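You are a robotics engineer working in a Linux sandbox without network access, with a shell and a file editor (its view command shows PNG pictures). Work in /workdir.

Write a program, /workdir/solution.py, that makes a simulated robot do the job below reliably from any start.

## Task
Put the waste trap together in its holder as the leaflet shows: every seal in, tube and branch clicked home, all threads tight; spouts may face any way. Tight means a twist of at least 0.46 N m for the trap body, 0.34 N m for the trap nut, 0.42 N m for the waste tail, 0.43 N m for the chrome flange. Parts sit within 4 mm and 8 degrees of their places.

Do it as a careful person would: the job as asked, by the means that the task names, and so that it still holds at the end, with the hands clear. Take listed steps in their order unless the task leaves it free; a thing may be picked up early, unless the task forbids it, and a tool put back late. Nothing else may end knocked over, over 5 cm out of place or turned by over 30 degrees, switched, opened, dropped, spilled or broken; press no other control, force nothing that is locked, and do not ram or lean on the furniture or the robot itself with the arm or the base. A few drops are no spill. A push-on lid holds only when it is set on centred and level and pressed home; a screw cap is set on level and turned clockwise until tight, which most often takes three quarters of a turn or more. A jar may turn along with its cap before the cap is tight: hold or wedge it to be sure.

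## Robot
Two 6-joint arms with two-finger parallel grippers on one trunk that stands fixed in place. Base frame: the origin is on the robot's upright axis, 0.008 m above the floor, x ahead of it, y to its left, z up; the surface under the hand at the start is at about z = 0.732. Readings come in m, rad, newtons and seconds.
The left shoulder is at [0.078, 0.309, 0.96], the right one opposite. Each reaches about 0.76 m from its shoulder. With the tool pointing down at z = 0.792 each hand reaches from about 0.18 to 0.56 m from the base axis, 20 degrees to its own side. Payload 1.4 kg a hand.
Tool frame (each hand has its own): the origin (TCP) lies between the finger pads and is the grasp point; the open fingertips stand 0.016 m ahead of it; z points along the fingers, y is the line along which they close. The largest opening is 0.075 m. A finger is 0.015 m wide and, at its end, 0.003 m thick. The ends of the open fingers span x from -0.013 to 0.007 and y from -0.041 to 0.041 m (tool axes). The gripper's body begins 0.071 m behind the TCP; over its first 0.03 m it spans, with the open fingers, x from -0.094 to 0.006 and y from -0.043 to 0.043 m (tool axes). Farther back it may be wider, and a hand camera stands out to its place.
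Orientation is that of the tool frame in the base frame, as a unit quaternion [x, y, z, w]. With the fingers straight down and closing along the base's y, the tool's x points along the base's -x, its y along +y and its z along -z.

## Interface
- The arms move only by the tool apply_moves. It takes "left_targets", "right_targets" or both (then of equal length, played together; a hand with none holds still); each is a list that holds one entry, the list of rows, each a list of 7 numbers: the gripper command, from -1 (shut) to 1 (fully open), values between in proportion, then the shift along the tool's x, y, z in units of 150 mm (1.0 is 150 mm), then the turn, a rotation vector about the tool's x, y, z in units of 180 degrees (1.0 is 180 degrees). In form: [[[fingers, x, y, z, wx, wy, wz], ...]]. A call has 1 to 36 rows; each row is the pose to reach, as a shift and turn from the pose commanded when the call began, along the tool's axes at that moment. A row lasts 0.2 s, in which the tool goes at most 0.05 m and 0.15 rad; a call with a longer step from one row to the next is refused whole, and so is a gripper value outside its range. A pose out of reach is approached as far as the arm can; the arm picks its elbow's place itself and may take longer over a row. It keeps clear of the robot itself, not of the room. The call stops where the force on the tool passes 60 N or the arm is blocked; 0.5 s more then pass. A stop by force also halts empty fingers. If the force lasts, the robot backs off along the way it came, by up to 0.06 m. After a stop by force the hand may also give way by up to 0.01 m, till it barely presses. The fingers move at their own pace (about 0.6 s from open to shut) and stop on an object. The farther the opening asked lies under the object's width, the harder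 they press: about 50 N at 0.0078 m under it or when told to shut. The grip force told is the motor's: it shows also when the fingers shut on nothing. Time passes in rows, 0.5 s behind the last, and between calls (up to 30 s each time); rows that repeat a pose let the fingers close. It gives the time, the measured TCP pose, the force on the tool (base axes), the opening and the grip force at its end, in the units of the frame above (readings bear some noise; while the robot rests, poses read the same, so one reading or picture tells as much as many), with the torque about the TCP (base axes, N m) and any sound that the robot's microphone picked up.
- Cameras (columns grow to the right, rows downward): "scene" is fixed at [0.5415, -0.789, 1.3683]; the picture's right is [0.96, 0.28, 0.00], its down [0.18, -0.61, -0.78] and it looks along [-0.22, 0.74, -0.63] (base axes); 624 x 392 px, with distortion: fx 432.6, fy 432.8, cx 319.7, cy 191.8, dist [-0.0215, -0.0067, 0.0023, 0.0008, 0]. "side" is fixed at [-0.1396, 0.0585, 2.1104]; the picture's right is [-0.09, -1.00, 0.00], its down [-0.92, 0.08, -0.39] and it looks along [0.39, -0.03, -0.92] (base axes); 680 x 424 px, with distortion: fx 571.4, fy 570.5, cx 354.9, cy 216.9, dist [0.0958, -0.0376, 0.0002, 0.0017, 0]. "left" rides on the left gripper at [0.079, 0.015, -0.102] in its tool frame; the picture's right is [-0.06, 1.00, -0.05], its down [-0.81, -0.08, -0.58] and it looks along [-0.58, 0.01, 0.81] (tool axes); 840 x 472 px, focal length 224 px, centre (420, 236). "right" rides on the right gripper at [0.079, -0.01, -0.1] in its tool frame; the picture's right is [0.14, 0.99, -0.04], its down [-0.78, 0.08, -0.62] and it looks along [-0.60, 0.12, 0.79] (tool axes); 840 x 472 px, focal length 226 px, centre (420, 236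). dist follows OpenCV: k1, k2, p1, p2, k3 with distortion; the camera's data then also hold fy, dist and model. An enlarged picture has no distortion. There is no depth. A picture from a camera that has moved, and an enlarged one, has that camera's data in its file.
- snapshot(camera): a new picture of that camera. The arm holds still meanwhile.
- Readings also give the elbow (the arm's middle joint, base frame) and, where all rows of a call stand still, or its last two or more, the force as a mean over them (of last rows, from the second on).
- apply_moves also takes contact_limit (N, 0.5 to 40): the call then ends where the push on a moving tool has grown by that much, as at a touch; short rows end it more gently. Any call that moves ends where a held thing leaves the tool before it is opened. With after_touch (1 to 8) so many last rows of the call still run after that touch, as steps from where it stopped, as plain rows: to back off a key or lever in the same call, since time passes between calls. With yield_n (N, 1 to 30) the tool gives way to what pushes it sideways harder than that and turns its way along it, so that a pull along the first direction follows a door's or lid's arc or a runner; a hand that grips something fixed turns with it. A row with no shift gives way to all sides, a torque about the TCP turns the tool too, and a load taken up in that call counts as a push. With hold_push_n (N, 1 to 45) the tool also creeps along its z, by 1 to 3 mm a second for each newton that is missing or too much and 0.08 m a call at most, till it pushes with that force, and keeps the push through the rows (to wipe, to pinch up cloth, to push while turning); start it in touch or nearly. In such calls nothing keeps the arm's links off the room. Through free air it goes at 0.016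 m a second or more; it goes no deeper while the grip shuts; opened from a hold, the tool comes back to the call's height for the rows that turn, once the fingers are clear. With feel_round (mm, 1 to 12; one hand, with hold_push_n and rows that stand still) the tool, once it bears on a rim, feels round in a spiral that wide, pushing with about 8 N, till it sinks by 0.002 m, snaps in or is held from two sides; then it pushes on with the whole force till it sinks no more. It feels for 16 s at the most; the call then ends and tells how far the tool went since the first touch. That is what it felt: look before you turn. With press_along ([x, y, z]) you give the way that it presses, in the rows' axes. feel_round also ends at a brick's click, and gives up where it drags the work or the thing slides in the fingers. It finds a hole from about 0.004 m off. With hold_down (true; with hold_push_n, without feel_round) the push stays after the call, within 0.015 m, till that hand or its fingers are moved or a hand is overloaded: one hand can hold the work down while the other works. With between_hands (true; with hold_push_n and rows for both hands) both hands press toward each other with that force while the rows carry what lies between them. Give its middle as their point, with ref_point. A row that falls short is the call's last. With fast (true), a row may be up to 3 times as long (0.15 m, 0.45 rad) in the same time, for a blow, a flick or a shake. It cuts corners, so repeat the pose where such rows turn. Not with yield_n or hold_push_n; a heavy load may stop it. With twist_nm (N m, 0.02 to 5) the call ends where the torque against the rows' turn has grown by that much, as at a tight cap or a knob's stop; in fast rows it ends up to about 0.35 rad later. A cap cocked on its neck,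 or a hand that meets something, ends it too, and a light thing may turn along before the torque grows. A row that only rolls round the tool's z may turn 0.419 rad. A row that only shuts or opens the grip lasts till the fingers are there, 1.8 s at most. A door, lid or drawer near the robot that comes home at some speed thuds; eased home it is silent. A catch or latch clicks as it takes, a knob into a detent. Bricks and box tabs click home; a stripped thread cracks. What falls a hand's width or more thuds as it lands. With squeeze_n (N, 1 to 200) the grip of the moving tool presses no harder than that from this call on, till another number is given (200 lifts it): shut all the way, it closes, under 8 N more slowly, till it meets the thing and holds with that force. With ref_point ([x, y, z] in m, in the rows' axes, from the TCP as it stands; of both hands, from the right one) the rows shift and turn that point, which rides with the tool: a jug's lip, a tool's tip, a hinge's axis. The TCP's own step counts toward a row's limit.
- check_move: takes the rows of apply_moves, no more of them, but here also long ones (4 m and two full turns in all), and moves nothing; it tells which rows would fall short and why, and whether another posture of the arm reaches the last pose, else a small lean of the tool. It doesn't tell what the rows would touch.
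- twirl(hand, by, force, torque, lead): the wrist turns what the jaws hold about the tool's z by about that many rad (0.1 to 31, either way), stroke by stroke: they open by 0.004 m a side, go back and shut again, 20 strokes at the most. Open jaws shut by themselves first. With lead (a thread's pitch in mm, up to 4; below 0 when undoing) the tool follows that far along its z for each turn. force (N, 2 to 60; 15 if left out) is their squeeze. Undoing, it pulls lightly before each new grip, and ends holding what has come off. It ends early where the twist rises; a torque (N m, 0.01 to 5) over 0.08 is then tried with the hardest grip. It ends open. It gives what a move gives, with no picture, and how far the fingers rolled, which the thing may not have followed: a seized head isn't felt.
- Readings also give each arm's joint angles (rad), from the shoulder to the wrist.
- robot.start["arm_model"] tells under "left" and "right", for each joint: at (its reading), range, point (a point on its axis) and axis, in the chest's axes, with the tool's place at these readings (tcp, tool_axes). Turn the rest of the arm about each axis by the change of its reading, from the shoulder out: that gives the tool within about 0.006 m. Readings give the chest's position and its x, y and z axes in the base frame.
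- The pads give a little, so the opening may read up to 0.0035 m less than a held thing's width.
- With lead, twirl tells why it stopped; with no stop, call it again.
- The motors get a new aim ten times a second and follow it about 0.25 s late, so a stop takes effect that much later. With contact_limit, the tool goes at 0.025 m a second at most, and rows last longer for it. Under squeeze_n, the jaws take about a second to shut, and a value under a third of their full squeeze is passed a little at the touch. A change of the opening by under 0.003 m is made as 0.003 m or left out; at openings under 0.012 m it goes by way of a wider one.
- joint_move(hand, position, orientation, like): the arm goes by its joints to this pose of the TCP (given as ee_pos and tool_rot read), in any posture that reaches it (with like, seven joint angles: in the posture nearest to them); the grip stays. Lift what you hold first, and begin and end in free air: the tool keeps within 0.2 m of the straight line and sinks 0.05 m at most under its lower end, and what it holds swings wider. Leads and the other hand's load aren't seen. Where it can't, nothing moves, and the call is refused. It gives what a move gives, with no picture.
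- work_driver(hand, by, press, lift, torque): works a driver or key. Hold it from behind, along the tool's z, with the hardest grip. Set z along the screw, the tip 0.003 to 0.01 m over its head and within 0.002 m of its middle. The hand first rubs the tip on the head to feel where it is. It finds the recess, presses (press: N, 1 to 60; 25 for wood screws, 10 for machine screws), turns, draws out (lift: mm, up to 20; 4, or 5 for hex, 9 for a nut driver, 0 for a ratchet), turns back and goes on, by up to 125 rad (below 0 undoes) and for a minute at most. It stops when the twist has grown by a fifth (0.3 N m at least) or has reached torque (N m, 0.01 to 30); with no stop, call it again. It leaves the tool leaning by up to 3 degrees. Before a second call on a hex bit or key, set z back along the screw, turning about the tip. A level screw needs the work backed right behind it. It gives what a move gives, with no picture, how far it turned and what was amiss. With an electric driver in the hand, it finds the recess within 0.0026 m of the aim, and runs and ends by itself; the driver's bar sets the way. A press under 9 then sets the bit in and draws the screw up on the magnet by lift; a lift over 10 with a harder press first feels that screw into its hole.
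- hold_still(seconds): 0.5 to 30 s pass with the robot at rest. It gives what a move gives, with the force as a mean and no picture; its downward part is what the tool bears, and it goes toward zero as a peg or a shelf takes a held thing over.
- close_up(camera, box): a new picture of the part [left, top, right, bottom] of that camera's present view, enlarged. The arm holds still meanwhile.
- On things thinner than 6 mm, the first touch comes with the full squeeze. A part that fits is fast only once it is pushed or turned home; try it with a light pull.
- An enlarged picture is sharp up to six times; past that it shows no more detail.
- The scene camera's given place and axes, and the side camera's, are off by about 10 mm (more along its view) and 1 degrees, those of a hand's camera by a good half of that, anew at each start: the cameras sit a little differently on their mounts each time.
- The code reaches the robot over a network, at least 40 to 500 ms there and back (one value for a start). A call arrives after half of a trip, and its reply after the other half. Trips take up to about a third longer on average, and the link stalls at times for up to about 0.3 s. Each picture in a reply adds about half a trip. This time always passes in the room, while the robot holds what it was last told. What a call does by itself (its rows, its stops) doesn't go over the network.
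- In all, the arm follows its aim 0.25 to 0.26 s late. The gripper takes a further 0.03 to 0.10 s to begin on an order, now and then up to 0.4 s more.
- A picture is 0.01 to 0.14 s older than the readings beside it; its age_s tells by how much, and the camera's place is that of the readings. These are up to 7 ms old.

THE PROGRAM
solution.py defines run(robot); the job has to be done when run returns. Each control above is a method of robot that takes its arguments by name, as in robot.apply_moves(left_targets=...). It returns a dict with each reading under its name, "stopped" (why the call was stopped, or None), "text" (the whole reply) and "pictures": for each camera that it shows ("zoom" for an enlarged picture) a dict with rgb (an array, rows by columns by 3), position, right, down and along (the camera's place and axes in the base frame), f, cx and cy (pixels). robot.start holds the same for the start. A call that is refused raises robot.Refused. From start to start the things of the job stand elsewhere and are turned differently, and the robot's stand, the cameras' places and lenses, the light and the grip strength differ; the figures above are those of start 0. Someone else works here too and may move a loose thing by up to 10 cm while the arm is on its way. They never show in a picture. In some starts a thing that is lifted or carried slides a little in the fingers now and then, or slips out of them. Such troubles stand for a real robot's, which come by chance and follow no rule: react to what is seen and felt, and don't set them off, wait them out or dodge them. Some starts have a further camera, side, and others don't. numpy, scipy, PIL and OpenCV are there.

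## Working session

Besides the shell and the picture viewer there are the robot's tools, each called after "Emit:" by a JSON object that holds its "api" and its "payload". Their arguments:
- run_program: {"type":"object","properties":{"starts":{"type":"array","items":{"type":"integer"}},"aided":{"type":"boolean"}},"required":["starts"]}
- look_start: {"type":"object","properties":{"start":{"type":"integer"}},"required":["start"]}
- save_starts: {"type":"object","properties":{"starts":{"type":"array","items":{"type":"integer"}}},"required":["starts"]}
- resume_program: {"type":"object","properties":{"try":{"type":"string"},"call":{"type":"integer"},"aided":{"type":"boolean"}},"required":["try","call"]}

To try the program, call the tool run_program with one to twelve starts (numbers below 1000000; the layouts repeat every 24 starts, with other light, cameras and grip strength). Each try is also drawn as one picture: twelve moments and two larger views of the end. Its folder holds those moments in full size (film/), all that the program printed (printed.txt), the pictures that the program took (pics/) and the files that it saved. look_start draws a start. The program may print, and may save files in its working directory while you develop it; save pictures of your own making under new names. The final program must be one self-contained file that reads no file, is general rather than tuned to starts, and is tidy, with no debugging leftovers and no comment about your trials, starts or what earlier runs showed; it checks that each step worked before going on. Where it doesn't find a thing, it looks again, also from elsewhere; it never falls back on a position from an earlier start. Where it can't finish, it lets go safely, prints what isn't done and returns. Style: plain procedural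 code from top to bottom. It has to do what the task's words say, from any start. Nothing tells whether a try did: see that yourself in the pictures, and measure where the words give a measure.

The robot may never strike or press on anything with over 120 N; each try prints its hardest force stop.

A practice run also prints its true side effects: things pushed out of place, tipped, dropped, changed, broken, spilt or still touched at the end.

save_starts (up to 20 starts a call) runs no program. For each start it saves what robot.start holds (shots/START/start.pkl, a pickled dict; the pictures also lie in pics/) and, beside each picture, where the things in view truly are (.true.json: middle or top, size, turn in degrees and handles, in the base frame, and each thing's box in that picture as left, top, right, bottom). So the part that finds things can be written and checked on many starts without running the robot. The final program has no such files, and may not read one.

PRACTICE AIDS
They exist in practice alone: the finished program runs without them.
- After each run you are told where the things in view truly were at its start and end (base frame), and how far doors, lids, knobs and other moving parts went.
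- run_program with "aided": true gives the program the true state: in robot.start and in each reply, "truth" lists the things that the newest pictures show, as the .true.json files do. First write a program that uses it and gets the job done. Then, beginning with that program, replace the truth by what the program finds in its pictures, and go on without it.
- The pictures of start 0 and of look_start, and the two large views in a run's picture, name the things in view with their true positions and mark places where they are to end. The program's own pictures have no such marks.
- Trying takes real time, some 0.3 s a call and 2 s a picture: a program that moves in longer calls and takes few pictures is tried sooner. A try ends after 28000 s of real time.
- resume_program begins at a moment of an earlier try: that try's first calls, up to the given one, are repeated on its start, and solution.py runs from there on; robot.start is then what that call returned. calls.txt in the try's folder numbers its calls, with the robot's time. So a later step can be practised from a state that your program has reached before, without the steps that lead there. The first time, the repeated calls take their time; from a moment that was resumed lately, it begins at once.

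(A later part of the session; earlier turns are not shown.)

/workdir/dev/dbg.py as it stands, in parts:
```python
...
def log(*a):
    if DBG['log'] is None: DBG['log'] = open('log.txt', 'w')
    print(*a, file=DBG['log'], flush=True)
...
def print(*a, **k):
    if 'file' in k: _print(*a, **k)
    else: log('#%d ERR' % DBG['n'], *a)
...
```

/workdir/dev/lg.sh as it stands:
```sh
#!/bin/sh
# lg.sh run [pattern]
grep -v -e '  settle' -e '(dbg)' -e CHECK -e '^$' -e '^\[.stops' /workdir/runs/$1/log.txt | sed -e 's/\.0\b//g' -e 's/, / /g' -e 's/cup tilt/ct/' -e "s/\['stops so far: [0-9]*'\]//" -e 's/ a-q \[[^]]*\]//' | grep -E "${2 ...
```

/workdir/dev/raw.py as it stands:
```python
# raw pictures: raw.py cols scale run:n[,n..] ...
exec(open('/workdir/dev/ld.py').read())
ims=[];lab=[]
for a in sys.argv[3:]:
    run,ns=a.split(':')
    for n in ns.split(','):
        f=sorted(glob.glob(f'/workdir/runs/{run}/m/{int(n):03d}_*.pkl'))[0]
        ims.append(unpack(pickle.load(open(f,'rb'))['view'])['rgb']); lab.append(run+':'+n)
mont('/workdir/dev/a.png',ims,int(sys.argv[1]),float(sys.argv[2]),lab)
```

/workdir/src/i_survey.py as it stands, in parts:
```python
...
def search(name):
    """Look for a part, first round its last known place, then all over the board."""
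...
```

```bash
cd /workdir && sh dev/lg.sh 036_start10 '.' 130 | awk '/RESULT trap nut/,/slipped/' ; echo; sh dev/lg.sh 036_start19 '.' 130 | awk '/PICK trap nut/,/does not stand/' | tail -n 42
```

```text
RESULT trap nut T [0 0 -54] t0 ct0 seat 54 t 923 23:13:53
#460 PICK hose branch left lean 35 0 t 923
#469 picked gap 39.3 off [-2.5 -0.5 -0] [1.2 1.2 -0.8]
#471 joint [-8.4 0.9 26.1] 12 F [-2 1 -1] ax [0.7 -0] T [-15 3 24] t12 ct0
#475 joint [-1.8 3 6.6] 13 F [1 -0 -1] ax [0.9 -0.1] T [-9 5 4] t13 ct0
#477 joint [-3.5 1.8 6.2] 13 F [1 0 -1] ax [0.9 -0] T [-10 4 4] t13 ct0
#484 started? 0 [0.3 -6.1] askew 0 T [-2 -1 -6] t0 ct0 T [0 0 -54] t0 ct0
    press aim -13.1 at -14.4 aside 1.2 push 0 [-2.3 -0.2 -1.5] T [-1 0 -14] t0 ct0
    press aim -17 at -14.6 aside 1.3 push 0 [-2.2 1.1 -0.1] T [0 0 -15] t0 ct0
#487 TEXT heard: snap
    click push 5.090909090909091 [1.3 -0.7 5.3] T [-1 0 -16] t0 ct0
RESULT hose branch T [-0 0 -16] t0 ct0 seat 16 t 967 23:15:53
#489 PICK blue washer left lean 40 0 t 967
#497 picked gap 49.8 off [-0.2 -0.3 -0.4] [0.2 1.1 -0.2]
#499 joint [-3 2.5 29.3] 10 F [0 -0 0] ax [0.9 -0] T [-4 3 29] t10 ct0
#501 joint [-3.6 2.3 7.5] 10 F [0 0 0] ax [0.9 -0] T [-4 2 8] t9 ct0
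#505 started? 0 [0.9 -7] askew 0 T [0 -0 -7] t0 ct0 T [-0 -1 -16] t0 ct0
    press aim -10 at -9.2 aside 0.3 push 0 [1.6 -0.4 0.9] T [-2 1 -9] t0 ct0
#508 on trap blue washer [0.5 -16.3] 0 0.73 oh -1000 T [0 1 -16] t0 ct0
RESULT blue washer T [0 1 -16] t0 ct0 seat 15.5 t 998 23:17:03
#508 PICK waste tail left lean 45 0 t 998
#515 picked gap 37.8 off [-1.1 -0.2 0.1] [-0 -0.2 0]
#517 joint [-4.2 1.5 28] 9 F [-1 1 -0] ax [0.4 0.1] T [-8 4 28] t9 ct0
#521 joint [-4.3 2 6] 10 F [0 -1 0] ax [0.5 0] T [-8 4 5] t10 ct0
#525 started? 0 [2.8 -4.8] askew 1 T [0 -0 -6] t1 ct1 T [0 -0 -17] t1 ct1
  stroke -25..-75 turned 49 twist 0.08 [-4.7 0.7 -1] 37.5  T [-0 1 -6] t0 ct0 yaws [-95 113]
  stroke 24..-75 turned 149 twist 0.06 [1.1 -0.7 1.2] 37.5  T [-0 -0 -6] t1 ct1 yaws [-95 112]
#535 ERR Mishap: the waste tail slipped out of the fingers.

    press aim -16.4 at -20 aside 1.8 push 0.8 [-0.1 -0.3 -0.3] T [-1 -1 -41] t1 ct0
    press aim -27 at -25.4 aside 0.6 push 0 [-1.6 -1.1 0.3] T [0 0 -46] t1 ct0
  stroke 30..-20 turned 50 twist 0.07 [-2.9 -2.6 1] 49.6  T [0 0 -48] t1 ct1 yaws [-104]
  stroke 79..-21 turned 151 twist 0.03 [-2.2 -3.2 -0.2] 48.9  T [0 0 -48] t1 ct1 yaws [-105]
  stroke 79..-20 turned 251 twist 0.06 [-2.1 -3.1 -3.3] 49.8  T [0 0 -49] t0 ct0 yaws [-105]
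  stroke 79..-20 turned 351 twist -0.01 [-2.4 -2.8 -0.7] 50  T [0 0 -50] t1 ct1 yaws [-105]
  stroke 79..-20 turned 451 twist 0.09 [-2.9 -4.2 -1] 49.1  T [0 0 -51] t1 ct1 yaws [-105]
  stroke 79..-20 turned 551 twist 0.02 [-0.5 -0.4 -1.4] 49.6  T [0 0 -52] t1 ct1 yaws [-105]
  stroke 79..-20 turned 651 twist 0.03 [-2.5 -2.9 -2.8] 50  T [0 0 -52] t0 ct0 yaws [-105]
  stroke 79..-20 turned 751 twist 0.01 [0.7 1.2 -1] 49.1  T [0 0 -52] t1 ct1 yaws [-105]
  stroke 79..-20 turned 851 twist 0.10 [-2.2 -3.7 -1.4] 49.1  T [0 0 -54] t1 ct1 yaws [-105]
#431 TEXT stopped in row 19 (right hand): the torque grew by the amount asked; the commanded pose is now the measured one
  stroke 79..13 turned 917 twist -0.08 [1.2 1.1 2.9] 49.4 STOP T [0 0 -53] t1 ct1 yaws [-102]
    proof 47.8 0.14 [0.2 -0.3 5.6] T [0 0 -54] t0 ct0 yaws [-104]
    proof 45.9 0.29 [-0.4 -1.9 6.8] T [0 0 -54] t0 ct0 yaws [-105]
    proof 44.7 0.59 [-0.7 -1.2 7.9] T [0 0 -54] t0 ct0 yaws [-106]
    proof 42.7 0.68 [-2.5 -2.7 5.8] T [0 0 -54] t0 ct0 yaws [-106]
    proof 38.1 0.41 [0.2 0.4 4.9] T [0 0 -54] t0 ct0 yaws [-106]
    proof 35.9 0.52 [-1.9 -0.7 9.7] T [0 0 -54] t0 ct0 yaws [-106]
    proof 33.9 0.64 [-1.9 -1.9 7] T [0 0 -54] t0 ct0 yaws [-106]
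    proof 32.4 0.88 [-2.4 -2 7.2] T [0 0 -54] t0 ct0 yaws [-106]
RESULT trap nut T [0 0 -54] t0 ct0 seat 54 t 826 23:11:07
#445 PICK hose branch left lean 40 0 t 826
#455 picked gap 39.1 off [0.7 -0 1.6] [1 0.4 -0.9]
#457 joint [-22.8 11.5 10.9] 11 F [-1 0 -0] ax [0.2 0.7] T [-22 18 13] t12 ct0
#463 joint [-8.1 8.4 4.3] 13 F [-2 2 -0] ax [0.2 0.4] T [-9 15 7] t13 ct0
#468 joint [-14.7 10.1 0.4] 13 F [-2 1 1] ax [0.2 0.4] T [-14 18 3] t14 ct0
    press aim -7 at -1.6 aside 25.4 push 0 [0.9 0.1 3.5] T [-26 11 -1] t5 ct0
    press aim -7 at -2.3 aside 25.8 push 1.4 [-1 2 6.5] T [-27 11 -1] t5 ct0
    press aim -7 at -2.3 aside 25.7 push 2.7 [-2.8 1.4 7.3] T [-26 11 -1] t5 ct0
#479 started? 0 [27.4 -2.2] askew 5 T [-27 11 -1] t5 ct1 T [0 0 -53] t1 ct1
#486 joint [-13.7 10.1 2.4] 13 F [-1 2 -1] ax [0.3 0.4] T [-14 17 5] t13 ct0
#489 joint [-16.4 9.6 0.5] 13 F [2 -1 1] ax [0.3 0.5] T [-17 17 3] t13 ct0
    press aim -7 at -2.4 aside 26.6 push 0 [1.6 -0.2 5.7] T [-27 13 -1] t5 ct0
    press aim -7 at -2.2 aside 27.3 push 1.2 [-2.8 2.5 3.4] T [-27 12 -1] t5 ct0
    press aim -7 at -2.3 aside 26.9 push 2.5 [0.3 -0.2 5.6] T [-27 12 -1] t5 ct0
#500 started? 1 [28 -2.3] askew 5 T [-27 12 -1] t5 ct1 T [0 0 -54] t0 ct1
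#503 joint [-15.7 10.7 0.2] 13 F [-1 0 -0] ax [0.3 0.4] T [-15 18 3] t13 ct0
#510 started? 2 [22 -10.2] askew 6 T [-6 3 -12] t6 ct9 T [1 -1 -54] t9 ct9
#517 joint [-21.7 13.1 10] 14 F [-1 0 -1] ax [0.3 0.4] T [-7 12 9] t14 ct8
#520 joint [-19.4 11 0.6] 14 F [3 -1 0] ax [0.3 0.4] T [-5 12 0] t15 ct9
#525 ERR Mishap: the trap does not stand where it did.
```

```bash
cd /workdir && for s in 4 9 11 22 6 7 18 21 8 10 19 20; do echo -n "$s: "; python3 - <<EOF
import re
L=open('runs/036_start$s/log.txt').read().split('\n'); out=[]; pk=''
for i,l in enumerate(L):
    if 'PICK' in l: pk=' '.join(l.split()[3:7]).replace('lean ','')
    if 'snap' in l:
        m=[x for x in L[i+1:i+3] if 'push' in x]; out.append(pk+' '+(re.search(r'\[.*?\]',m[0]).group(0) if m else '?'))
    if 'picked' in l and 'stopper' in pk and not any('stopper' in o for o in out[-1:]): out.append(pk+' gap '+l.split()[3])
print(' | '.join(out))
EOF
done; sh dev/lg.sh 036_start7 'PICK|picked|push 20|on trap' 100 | tail -n 12; python3 dev/raw.py 4 0.45 036_start7:535,550,701 036_start21:735 036_start6:601 036_start4:626 036_start9:778 036_start18:651
```

```text
4: tube left 25 [0.6, -0.4, 36.2] | branch left 30 [1.1, -1.4, 26.4] | stopper left 40 gap 12.6
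9: tube right 35 [-5.6, -3.6, 33.4] | branch right 40 [0.3, 0.6, 9.0] | stopper left 54 gap 12.6
11: tube left 30 [0.1, -0.4, 20.6] | branch left 35 [0.0, 0.8, 15.8] | stopper left 45 gap 13.7
22: tube left 25 [-0.8, -1.1, 6.3] | branch left 25 [-0.4, 1.1, 31.3] | stopper left 40 gap 13.3
6: tube left 25 [0.8, -1.0, 35.9] | branch left 30 [-0.5, 0.8, 17.6] | stopper left 45 gap 13.4
7: tube left 25 [-1.5, 0.4, 32.9] | branch left 25 [2.2, -2.7, 33.7] | stopper left 35 gap 12.7
18: tube right 20 [0.8, 0.9, 35.1] | branch right 25 [-0.5, 2.0, 25.2] | stopper right 40 gap 13.2
21: tube left 25 [-0.4, 0.1, 14.4] | branch left 25 [-1.5, 1.2, 2.2] | stopper left 52 gap 13.6
8: tube right 20 [1.7, 0.3, 12.9] | branch right 20 [1.6, -0.2, 9.5]
10: tube left 30 [-0.1, 0.3, 11.3] | branch left 35 [1.3, -0.7, 5.3]
19: tube right 35 [-0.9, -0.6, 20.0]
20: tube left 25 [1.5, -0.4, 11.7] | branch left 25 [0.3, -0.3, 13.9]
#637 PICK basin stopper left lean 35 0 t 1123
#643 picked gap 12.7 off [2.2 0 -0.6] [0 0 0]
    click push 20 [0.6 -1.7 19.4] T [0 0 -6] t1 ct0
#657 on trap basin stopper [0.2 -5.7] 1 0.57 oh -1000 T [0 0 -6] t1 ct0
#657 PICK basin stopper right lean 35 0 t 1149
#662 picked gap 12.7 off [0.4 0 1.3] [0 0 0]
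    click push 20 [0.6 1.1 17.9] T [0 0 -6] t1 ct0
#679 on trap basin stopper [0.3 -5.6] 1 0.64 oh -1000 T [0 0 -6] t1 ct0
#679 PICK basin stopper right lean 35 0 t 1179
#685 picked gap 12.7 off [0.5 0 0.2] [0 0 0]
    click push 20 [-0.5 0.8 20.6] T [0 0 -6] t1 ct0
#701 on trap basin stopper [0.3 -5.8] 1 0.62 oh -1000 T [0 0 -6] t1 ct0
```

View /workdir/dev/a.png

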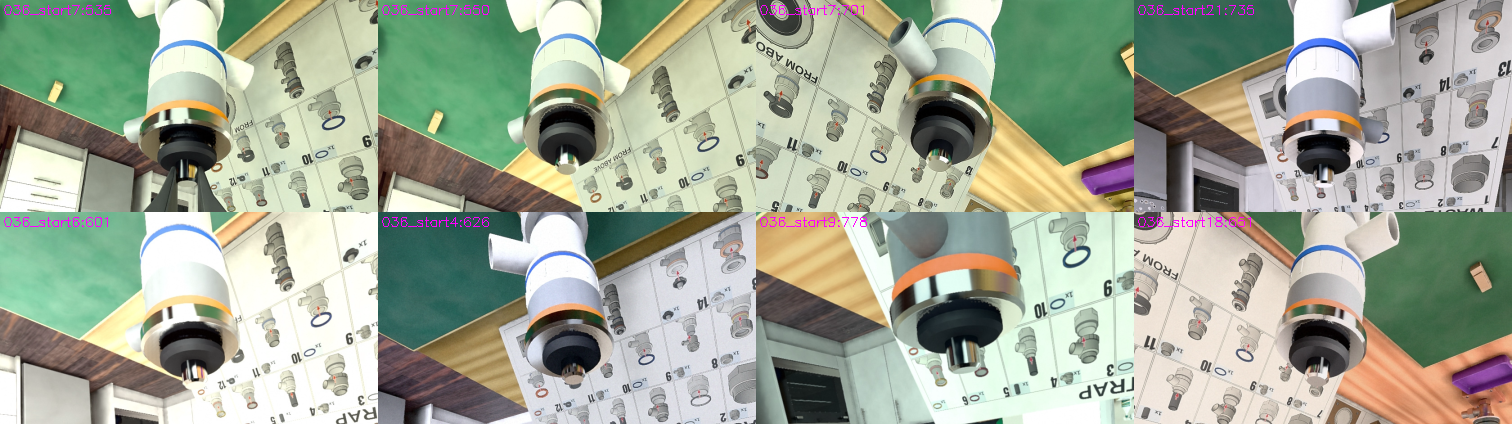

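```bash
cd /workdir; cat dev/e14.py; cut -c1-210 runs/034_start17/log.txt | sed -e 's/\.0\b//g' -e 's/, / /g' | grep -v -e settle -e joint | tail -n 52
```

```text
def run(robot):
    import traceback
    try:
        restore(robot, '/workdir/runs/033_start17/ck141.pkl'); DBG.update(max=120, verbose=0, w=300); hand, name = 'right', 'dip tube'
        world['heard'] = ''; del world['parts'][name]; world[hand].update(load=as_held(name, 30 * DEG), gap=0); renew_command(hand); renew_command('left')
        q0 = true_joints(hand); out = heading(q0[0]); F = turn(-q0[0] * UP)
        def show(tag, aim=None):
            q = read_joints(hand); aim = world[hand]['aim'] if aim is None else aim
            log(tag, 'F', r1(F @ reading(hand, 'ft_force')), 'Ty', r1(F @ reading(hand, 'ft_torque'), 1, 2)[1], 'lead', r1((aim - q)[1:4], 1, 3), 'moved', r1((q - r0)[1:4], 1, 3), 'tcp %.3f' % np.linalg.norm(arm_at(hand, aim)[0] - arm_at(hand, q)[0]), rel(name))
        r0 = read_joints(hand)
        for ahead in (0, 0.12, 0.2):
            for push in (12, 24, 32, 38, 42, 46, 50, 54, 58, 62):
                aim = r0 + push * (jacobian(hand, q0).T @ (ahead * out - UP)) / JOINT_STIFFNESS
                stop = command(hand, [aim], rest=1); show('ff %.2f %d' % (ahead, push), aim)
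                if stop: break
            if stop: renew_command(hand)
            command(hand, [r0])
        for pre, back in ((0, 0.0), (0, 0.8), (28, 0.8)):
            command(hand, [r0 + pre * (jacobian(hand, q0).T @ -UP) / JOINT_STIFFNESS])
            for k in range(2):
                frame = arm_at(hand, world[hand]['aim'])[1]
                call('apply_moves', right_targets=[[[-1, 0, 0, 0, 0, 0, 0]] * 20], hold_push_n=45, press_along=(unit(-UP - back * out) @ frame).tolist(), hold_down=True)
                show('hold pre %d back %.1f' % (pre, back))
            renew_command(hand); command(hand, [r0]); show('rest')
    except Exception: log('CRASH', traceback.format_exc())
ff 0.00 12 F [1.7 0.2 10.5] Ty -0.05 lead [0.072 0.042 0.096] moved [0.003 0.007 -0.001] tcp 0.069 T [0 -1 -26] t1 ct0
ff 0.00 24 F [-0.8 0.3 21.8] Ty -0.17 lead [0.14 0.087 0.183] moved [0.011 0.011 0.007] tcp 0.130 T [0 -1 -26] t1 ct0
ff 0.00 32 F [0 0 27.6] Ty -0.25 lead [0.181 0.109 0.254] moved [0.021 0.022 -0] tcp 0.166 T [-1 0 -26] t1 ct0
ff 0.00 38 F [0.8 0.4 30.9] Ty -0.24 lead [0.213 0.138 0.296] moved [0.026 0.018 0.006] tcp 0.195 T [-1 0 -26] t1 ct0
#148 TEXT heard: snap
#148 TEXT stopped in row 2 (right hand): the arm was blocked; the commanded pose is now the measured one
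ff 0.00 42 F [-2.8 0.6 5.4] Ty 0.02 lead [0.261 0.164 0.346] moved [0.003 0.008 -0.014] tcp 0.231 T [0 0 -28] t1 ct1
ff 0.12 12 F [-0.1 0.6 11.6] Ty -0.09 lead [0.07 0.032 0.066] moved [0.003 0.011 -0.014] tcp 0.058 T [0 0 -28] t1 ct1
ff 0.12 24 F [-2.8 0.6 19.7] Ty -0.14 lead [0.137 0.071 0.118] moved [0.009 0.015 -0.013] tcp 0.113 T [0 0 -27] t0 ct0
ff 0.12 32 F [-5 -0.2 27] Ty -0.2 lead [0.169 0.098 0.145] moved [0.025 0.016 -0.006] tcp 0.142 T [0 0 -27] t0 ct0
ff 0.12 38 F [-3.3 0.4 31.5] Ty -0.24 lead [0.205 0.117 0.174] moved [0.026 0.02 -0.009] tcp 0.168 T [0 0 -27] t0 ct0
ff 0.12 42 F [-5.5 1 34.4] Ty -0.33 lead [0.224 0.135 0.188] moved [0.031 0.016 -0.005] tcp 0.185 T [0 0 -27] t0 ct0
ff 0.12 46 F [-6.7 0.3 37.1] Ty -0.34 lead [0.244 0.154 0.202] moved [0.036 0.011 -0.002] tcp 0.202 T [0 0 -27] t1 ct0
ff 0.12 50 F [-7.2 0 40.2] Ty -0.4 lead [0.266 0.169 0.219] moved [0.038 0.011 -0.001] tcp 0.219 T [0 0 -27] t1 ct0
#158 TEXT stopped in row 2 (right hand): the arm was blocked; the commanded pose is now the measured one
ff 0.12 54 F [-3.8 0.5 4.9] Ty -0.03 lead [0.328 0.178 0.255] moved [-0 0.016 -0.019] tcp 0.253 T [0 0 -27] t0 ct0
ff 0.20 12 F [-2 -0.9 8] Ty -0.12 lead [0.061 0.042 0.024] moved [0.01 -0.003 0] tcp 0.051 T [1 0 -28] t1 ct1
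ff 0.20 24 F [-4 -0.8 21.1] Ty 0.12 lead [0.126 0.08 0.05] moved [0.017 -0.002 -0.003] tcp 0.102 T [0 0 -28] t1 ct1
ff 0.20 32 F [-5.3 0.8 26.2] Ty 0.04 lead [0.158 0.102 0.067] moved [0.032 0.002 -0.003] tcp 0.128 T [0 0 -28] t1 ct1
ff 0.20 38 F [-5.7 -0.6 32.9] Ty 0.08 lead [0.195 0.113 0.086] moved [0.031 0.011 -0.011] tcp 0.152 T [0 0 -27] t0 ct0
ff 0.20 42 F [-8.3 -0.2 33.2] Ty -0.03 lead [0.218 0.123 0.095] moved [0.031 0.014 -0.012] tcp 0.167 T [0 0 -27] t0 ct0
ff 0.20 46 F [-8 -0.2 38.7] Ty 0.07 lead [0.241 0.133 0.104] moved [0.032 0.016 -0.013] tcp 0.183 T [0 0 -27] t0 ct0
ff 0.20 50 F [-8.7 0.9 43.7] Ty 0.12 lead [0.261 0.148 0.111] moved [0.035 0.014 -0.012] tcp 0.198 T [0 0 -27] t0 ct0
ff 0.20 54 F [-9.9 -0.5 49.1] Ty 0.1 lead [0.285 0.157 0.121] moved [0.036 0.018 -0.014] tcp 0.213 T [0 0 -27] t0 ct0
ff 0.20 58 F [-8.6 -0.2 48.9] Ty 0.1 lead [0.306 0.169 0.13] moved [0.037 0.019 -0.015] tcp 0.228 T [0 0 -27] t0 ct0
#170 TEXT stopped in row 2 (right hand): the arm was blocked; the commanded pose is now the measured one
ff 0.20 62 F [-3.3 0.3 3.1] Ty 0.07 lead [0.373 0.17 0.157] moved [-0.005 0.031 -0.034] tcp 0.261 T [-1 0 -27] t0 ct0
hold pre 0 back 0 F [-9.7 -0.5 22.3] Ty 0.76 lead [0.039 -0.116 0.141] moved [-0.039 0.116 -0.141] tcp 0.007 T [0 0 -28] t1 ct1
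hold pre 0 back 0 F [2.1 0 15.6] Ty 0.71 lead [-0.155 -0.147 0.766] moved [0.155 0.147 -0.766] tcp 0.105 T [27 17 -46] t52 ct52
rest F [-1.9 0.2 -1.5] Ty -0.1 lead [-0.039 -0.003 0.005] moved [0.039 0.003 -0.005] tcp 0.021 T [34 21 -68] t85 ct85
hold pre 0 back 0.8 F [1 0.1 -2.2] Ty -0.11 lead [0.076 -0.435 0.326] moved [-0.076 0.435 -0.326] tcp 0.092 T [35 22 -68] t85 ct85
hold pre 0 back 0.8 F [3.6 0.6 6.1] Ty 0.51 lead [0.141 -0.763 0.751] moved [-0.141 0.763 -0.751] tcp 0.124 T [35 21 -76] t96 ct96
rest F [-2.8 -0.4 -0.7] Ty -0.12 lead [-0 -0.004 0.007] moved [0 0.004 -0.007] tcp 0.001 T [34 20 -82] t105 ct105
hold pre 28 back 0.8 F [-0.3 0.1 21.9] Ty -0.1 lead [0.119 -0.28 0.299] moved [0.057 0.395 -0.077] tcp 0.017 T [28 18 -95] t126 ct126
#185 TEXT stopped in row 20 (right hand): the force on the tool passed its limit at 62 N (the readings are from after the stop); the commanded pose is now the measured one
hold pre 28 back 0.8 F [-0.3 0.9 3.6] Ty -0.04 lead [0.212 -0.448 0.492] moved [-0.036 0.562 -0.27] tcp 0.015 T [29 17 -94] t123 ct123
rest F [-0.4 -0.1 -3] Ty -0.17 lead [0.011 -0.024 0.012] moved [-0.011 0.024 -0.012] tcp 0.003 T [32 20 -84] t108 ct108
```

```bash
cd /workdir && wc -l src/*.py && ls dev runs | head -150
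```

```text
    92 src/a_kin.py
   258 src/b_arm.py
    61 src/d_shape.py
   254 src/e_fit.py
   113 src/f_cal.py
   246 src/g_find.py
   248 src/h_plan.py
    79 src/i_survey.py
   277 src/j_work.py
   417 src/k_fit.py
    18 src/z_main.py
  2063 total
dev:
a.png
an1.py
an2.py
an3.py
an4.py
an5.py
b.png
ba.py
ba2.py
base0.py
c.png
dbg.py
e1.py
e10.py
e11.py
e12.py
e13.py
e14.py
e15.py
e2.py
e3.py
e4.py
e5.py
e6.py
e7.py
e8.py
e9.py
ed.py
ends033.pkl
f1.py
f2.py
f3.py
fits.pkl
idx.pkl
jb.py
kin.py
last.sh
ld.py
lg.sh
mk.sh
mock.py
mont.py
ov.py
prof.py
r1.py
r2.py
r3.py
r4.py
raw.py
rb.py
scenes0.png
scenes1.png
sm.py
src_028
src_bak_034
src_bak_1941
sv
t1.py
t10.py
t11.py
t12.py
t13.py
t14.py
t15.py
t16.py
t17.py
t18.py
t19.py
t2.py
t20.py
t21.py
t22.py
t23.py
t24.py
t25.py
t26.py
t27.py
t28.py
t3.py
t4.py
t5.py
t6.py
t7.py
t8.py
t9.py
tab.py
tab2.py
tab3.py
tb.py
truth.py
x.py

runs:
003_start0
005_start0
006_start0
006_start2
007_start0
007_start16
008_start0
008_start1
008_start10
008_start11
008_start2
008_start3
008_start4
008_start5
008_start6
008_start7
008_start8
008_start9
009_start0
010_start0
011_start0
012_start0
013_start0
014_start0
015_start0
016_start0
017_start0
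017_start1
017_start2
018_start0
019_start1
020_start0
021_start0
022_start0
023_start0
024_start0
025_start0
025_start1
025_start2
025_start3
025_start5
026_start0
026_start3
027_start0
027_start1
027_start2
027_start3
027_start5
028_start0
028_start1
028_start2
028_start3
028_start5
029_start1
031_start0
031_start1
```

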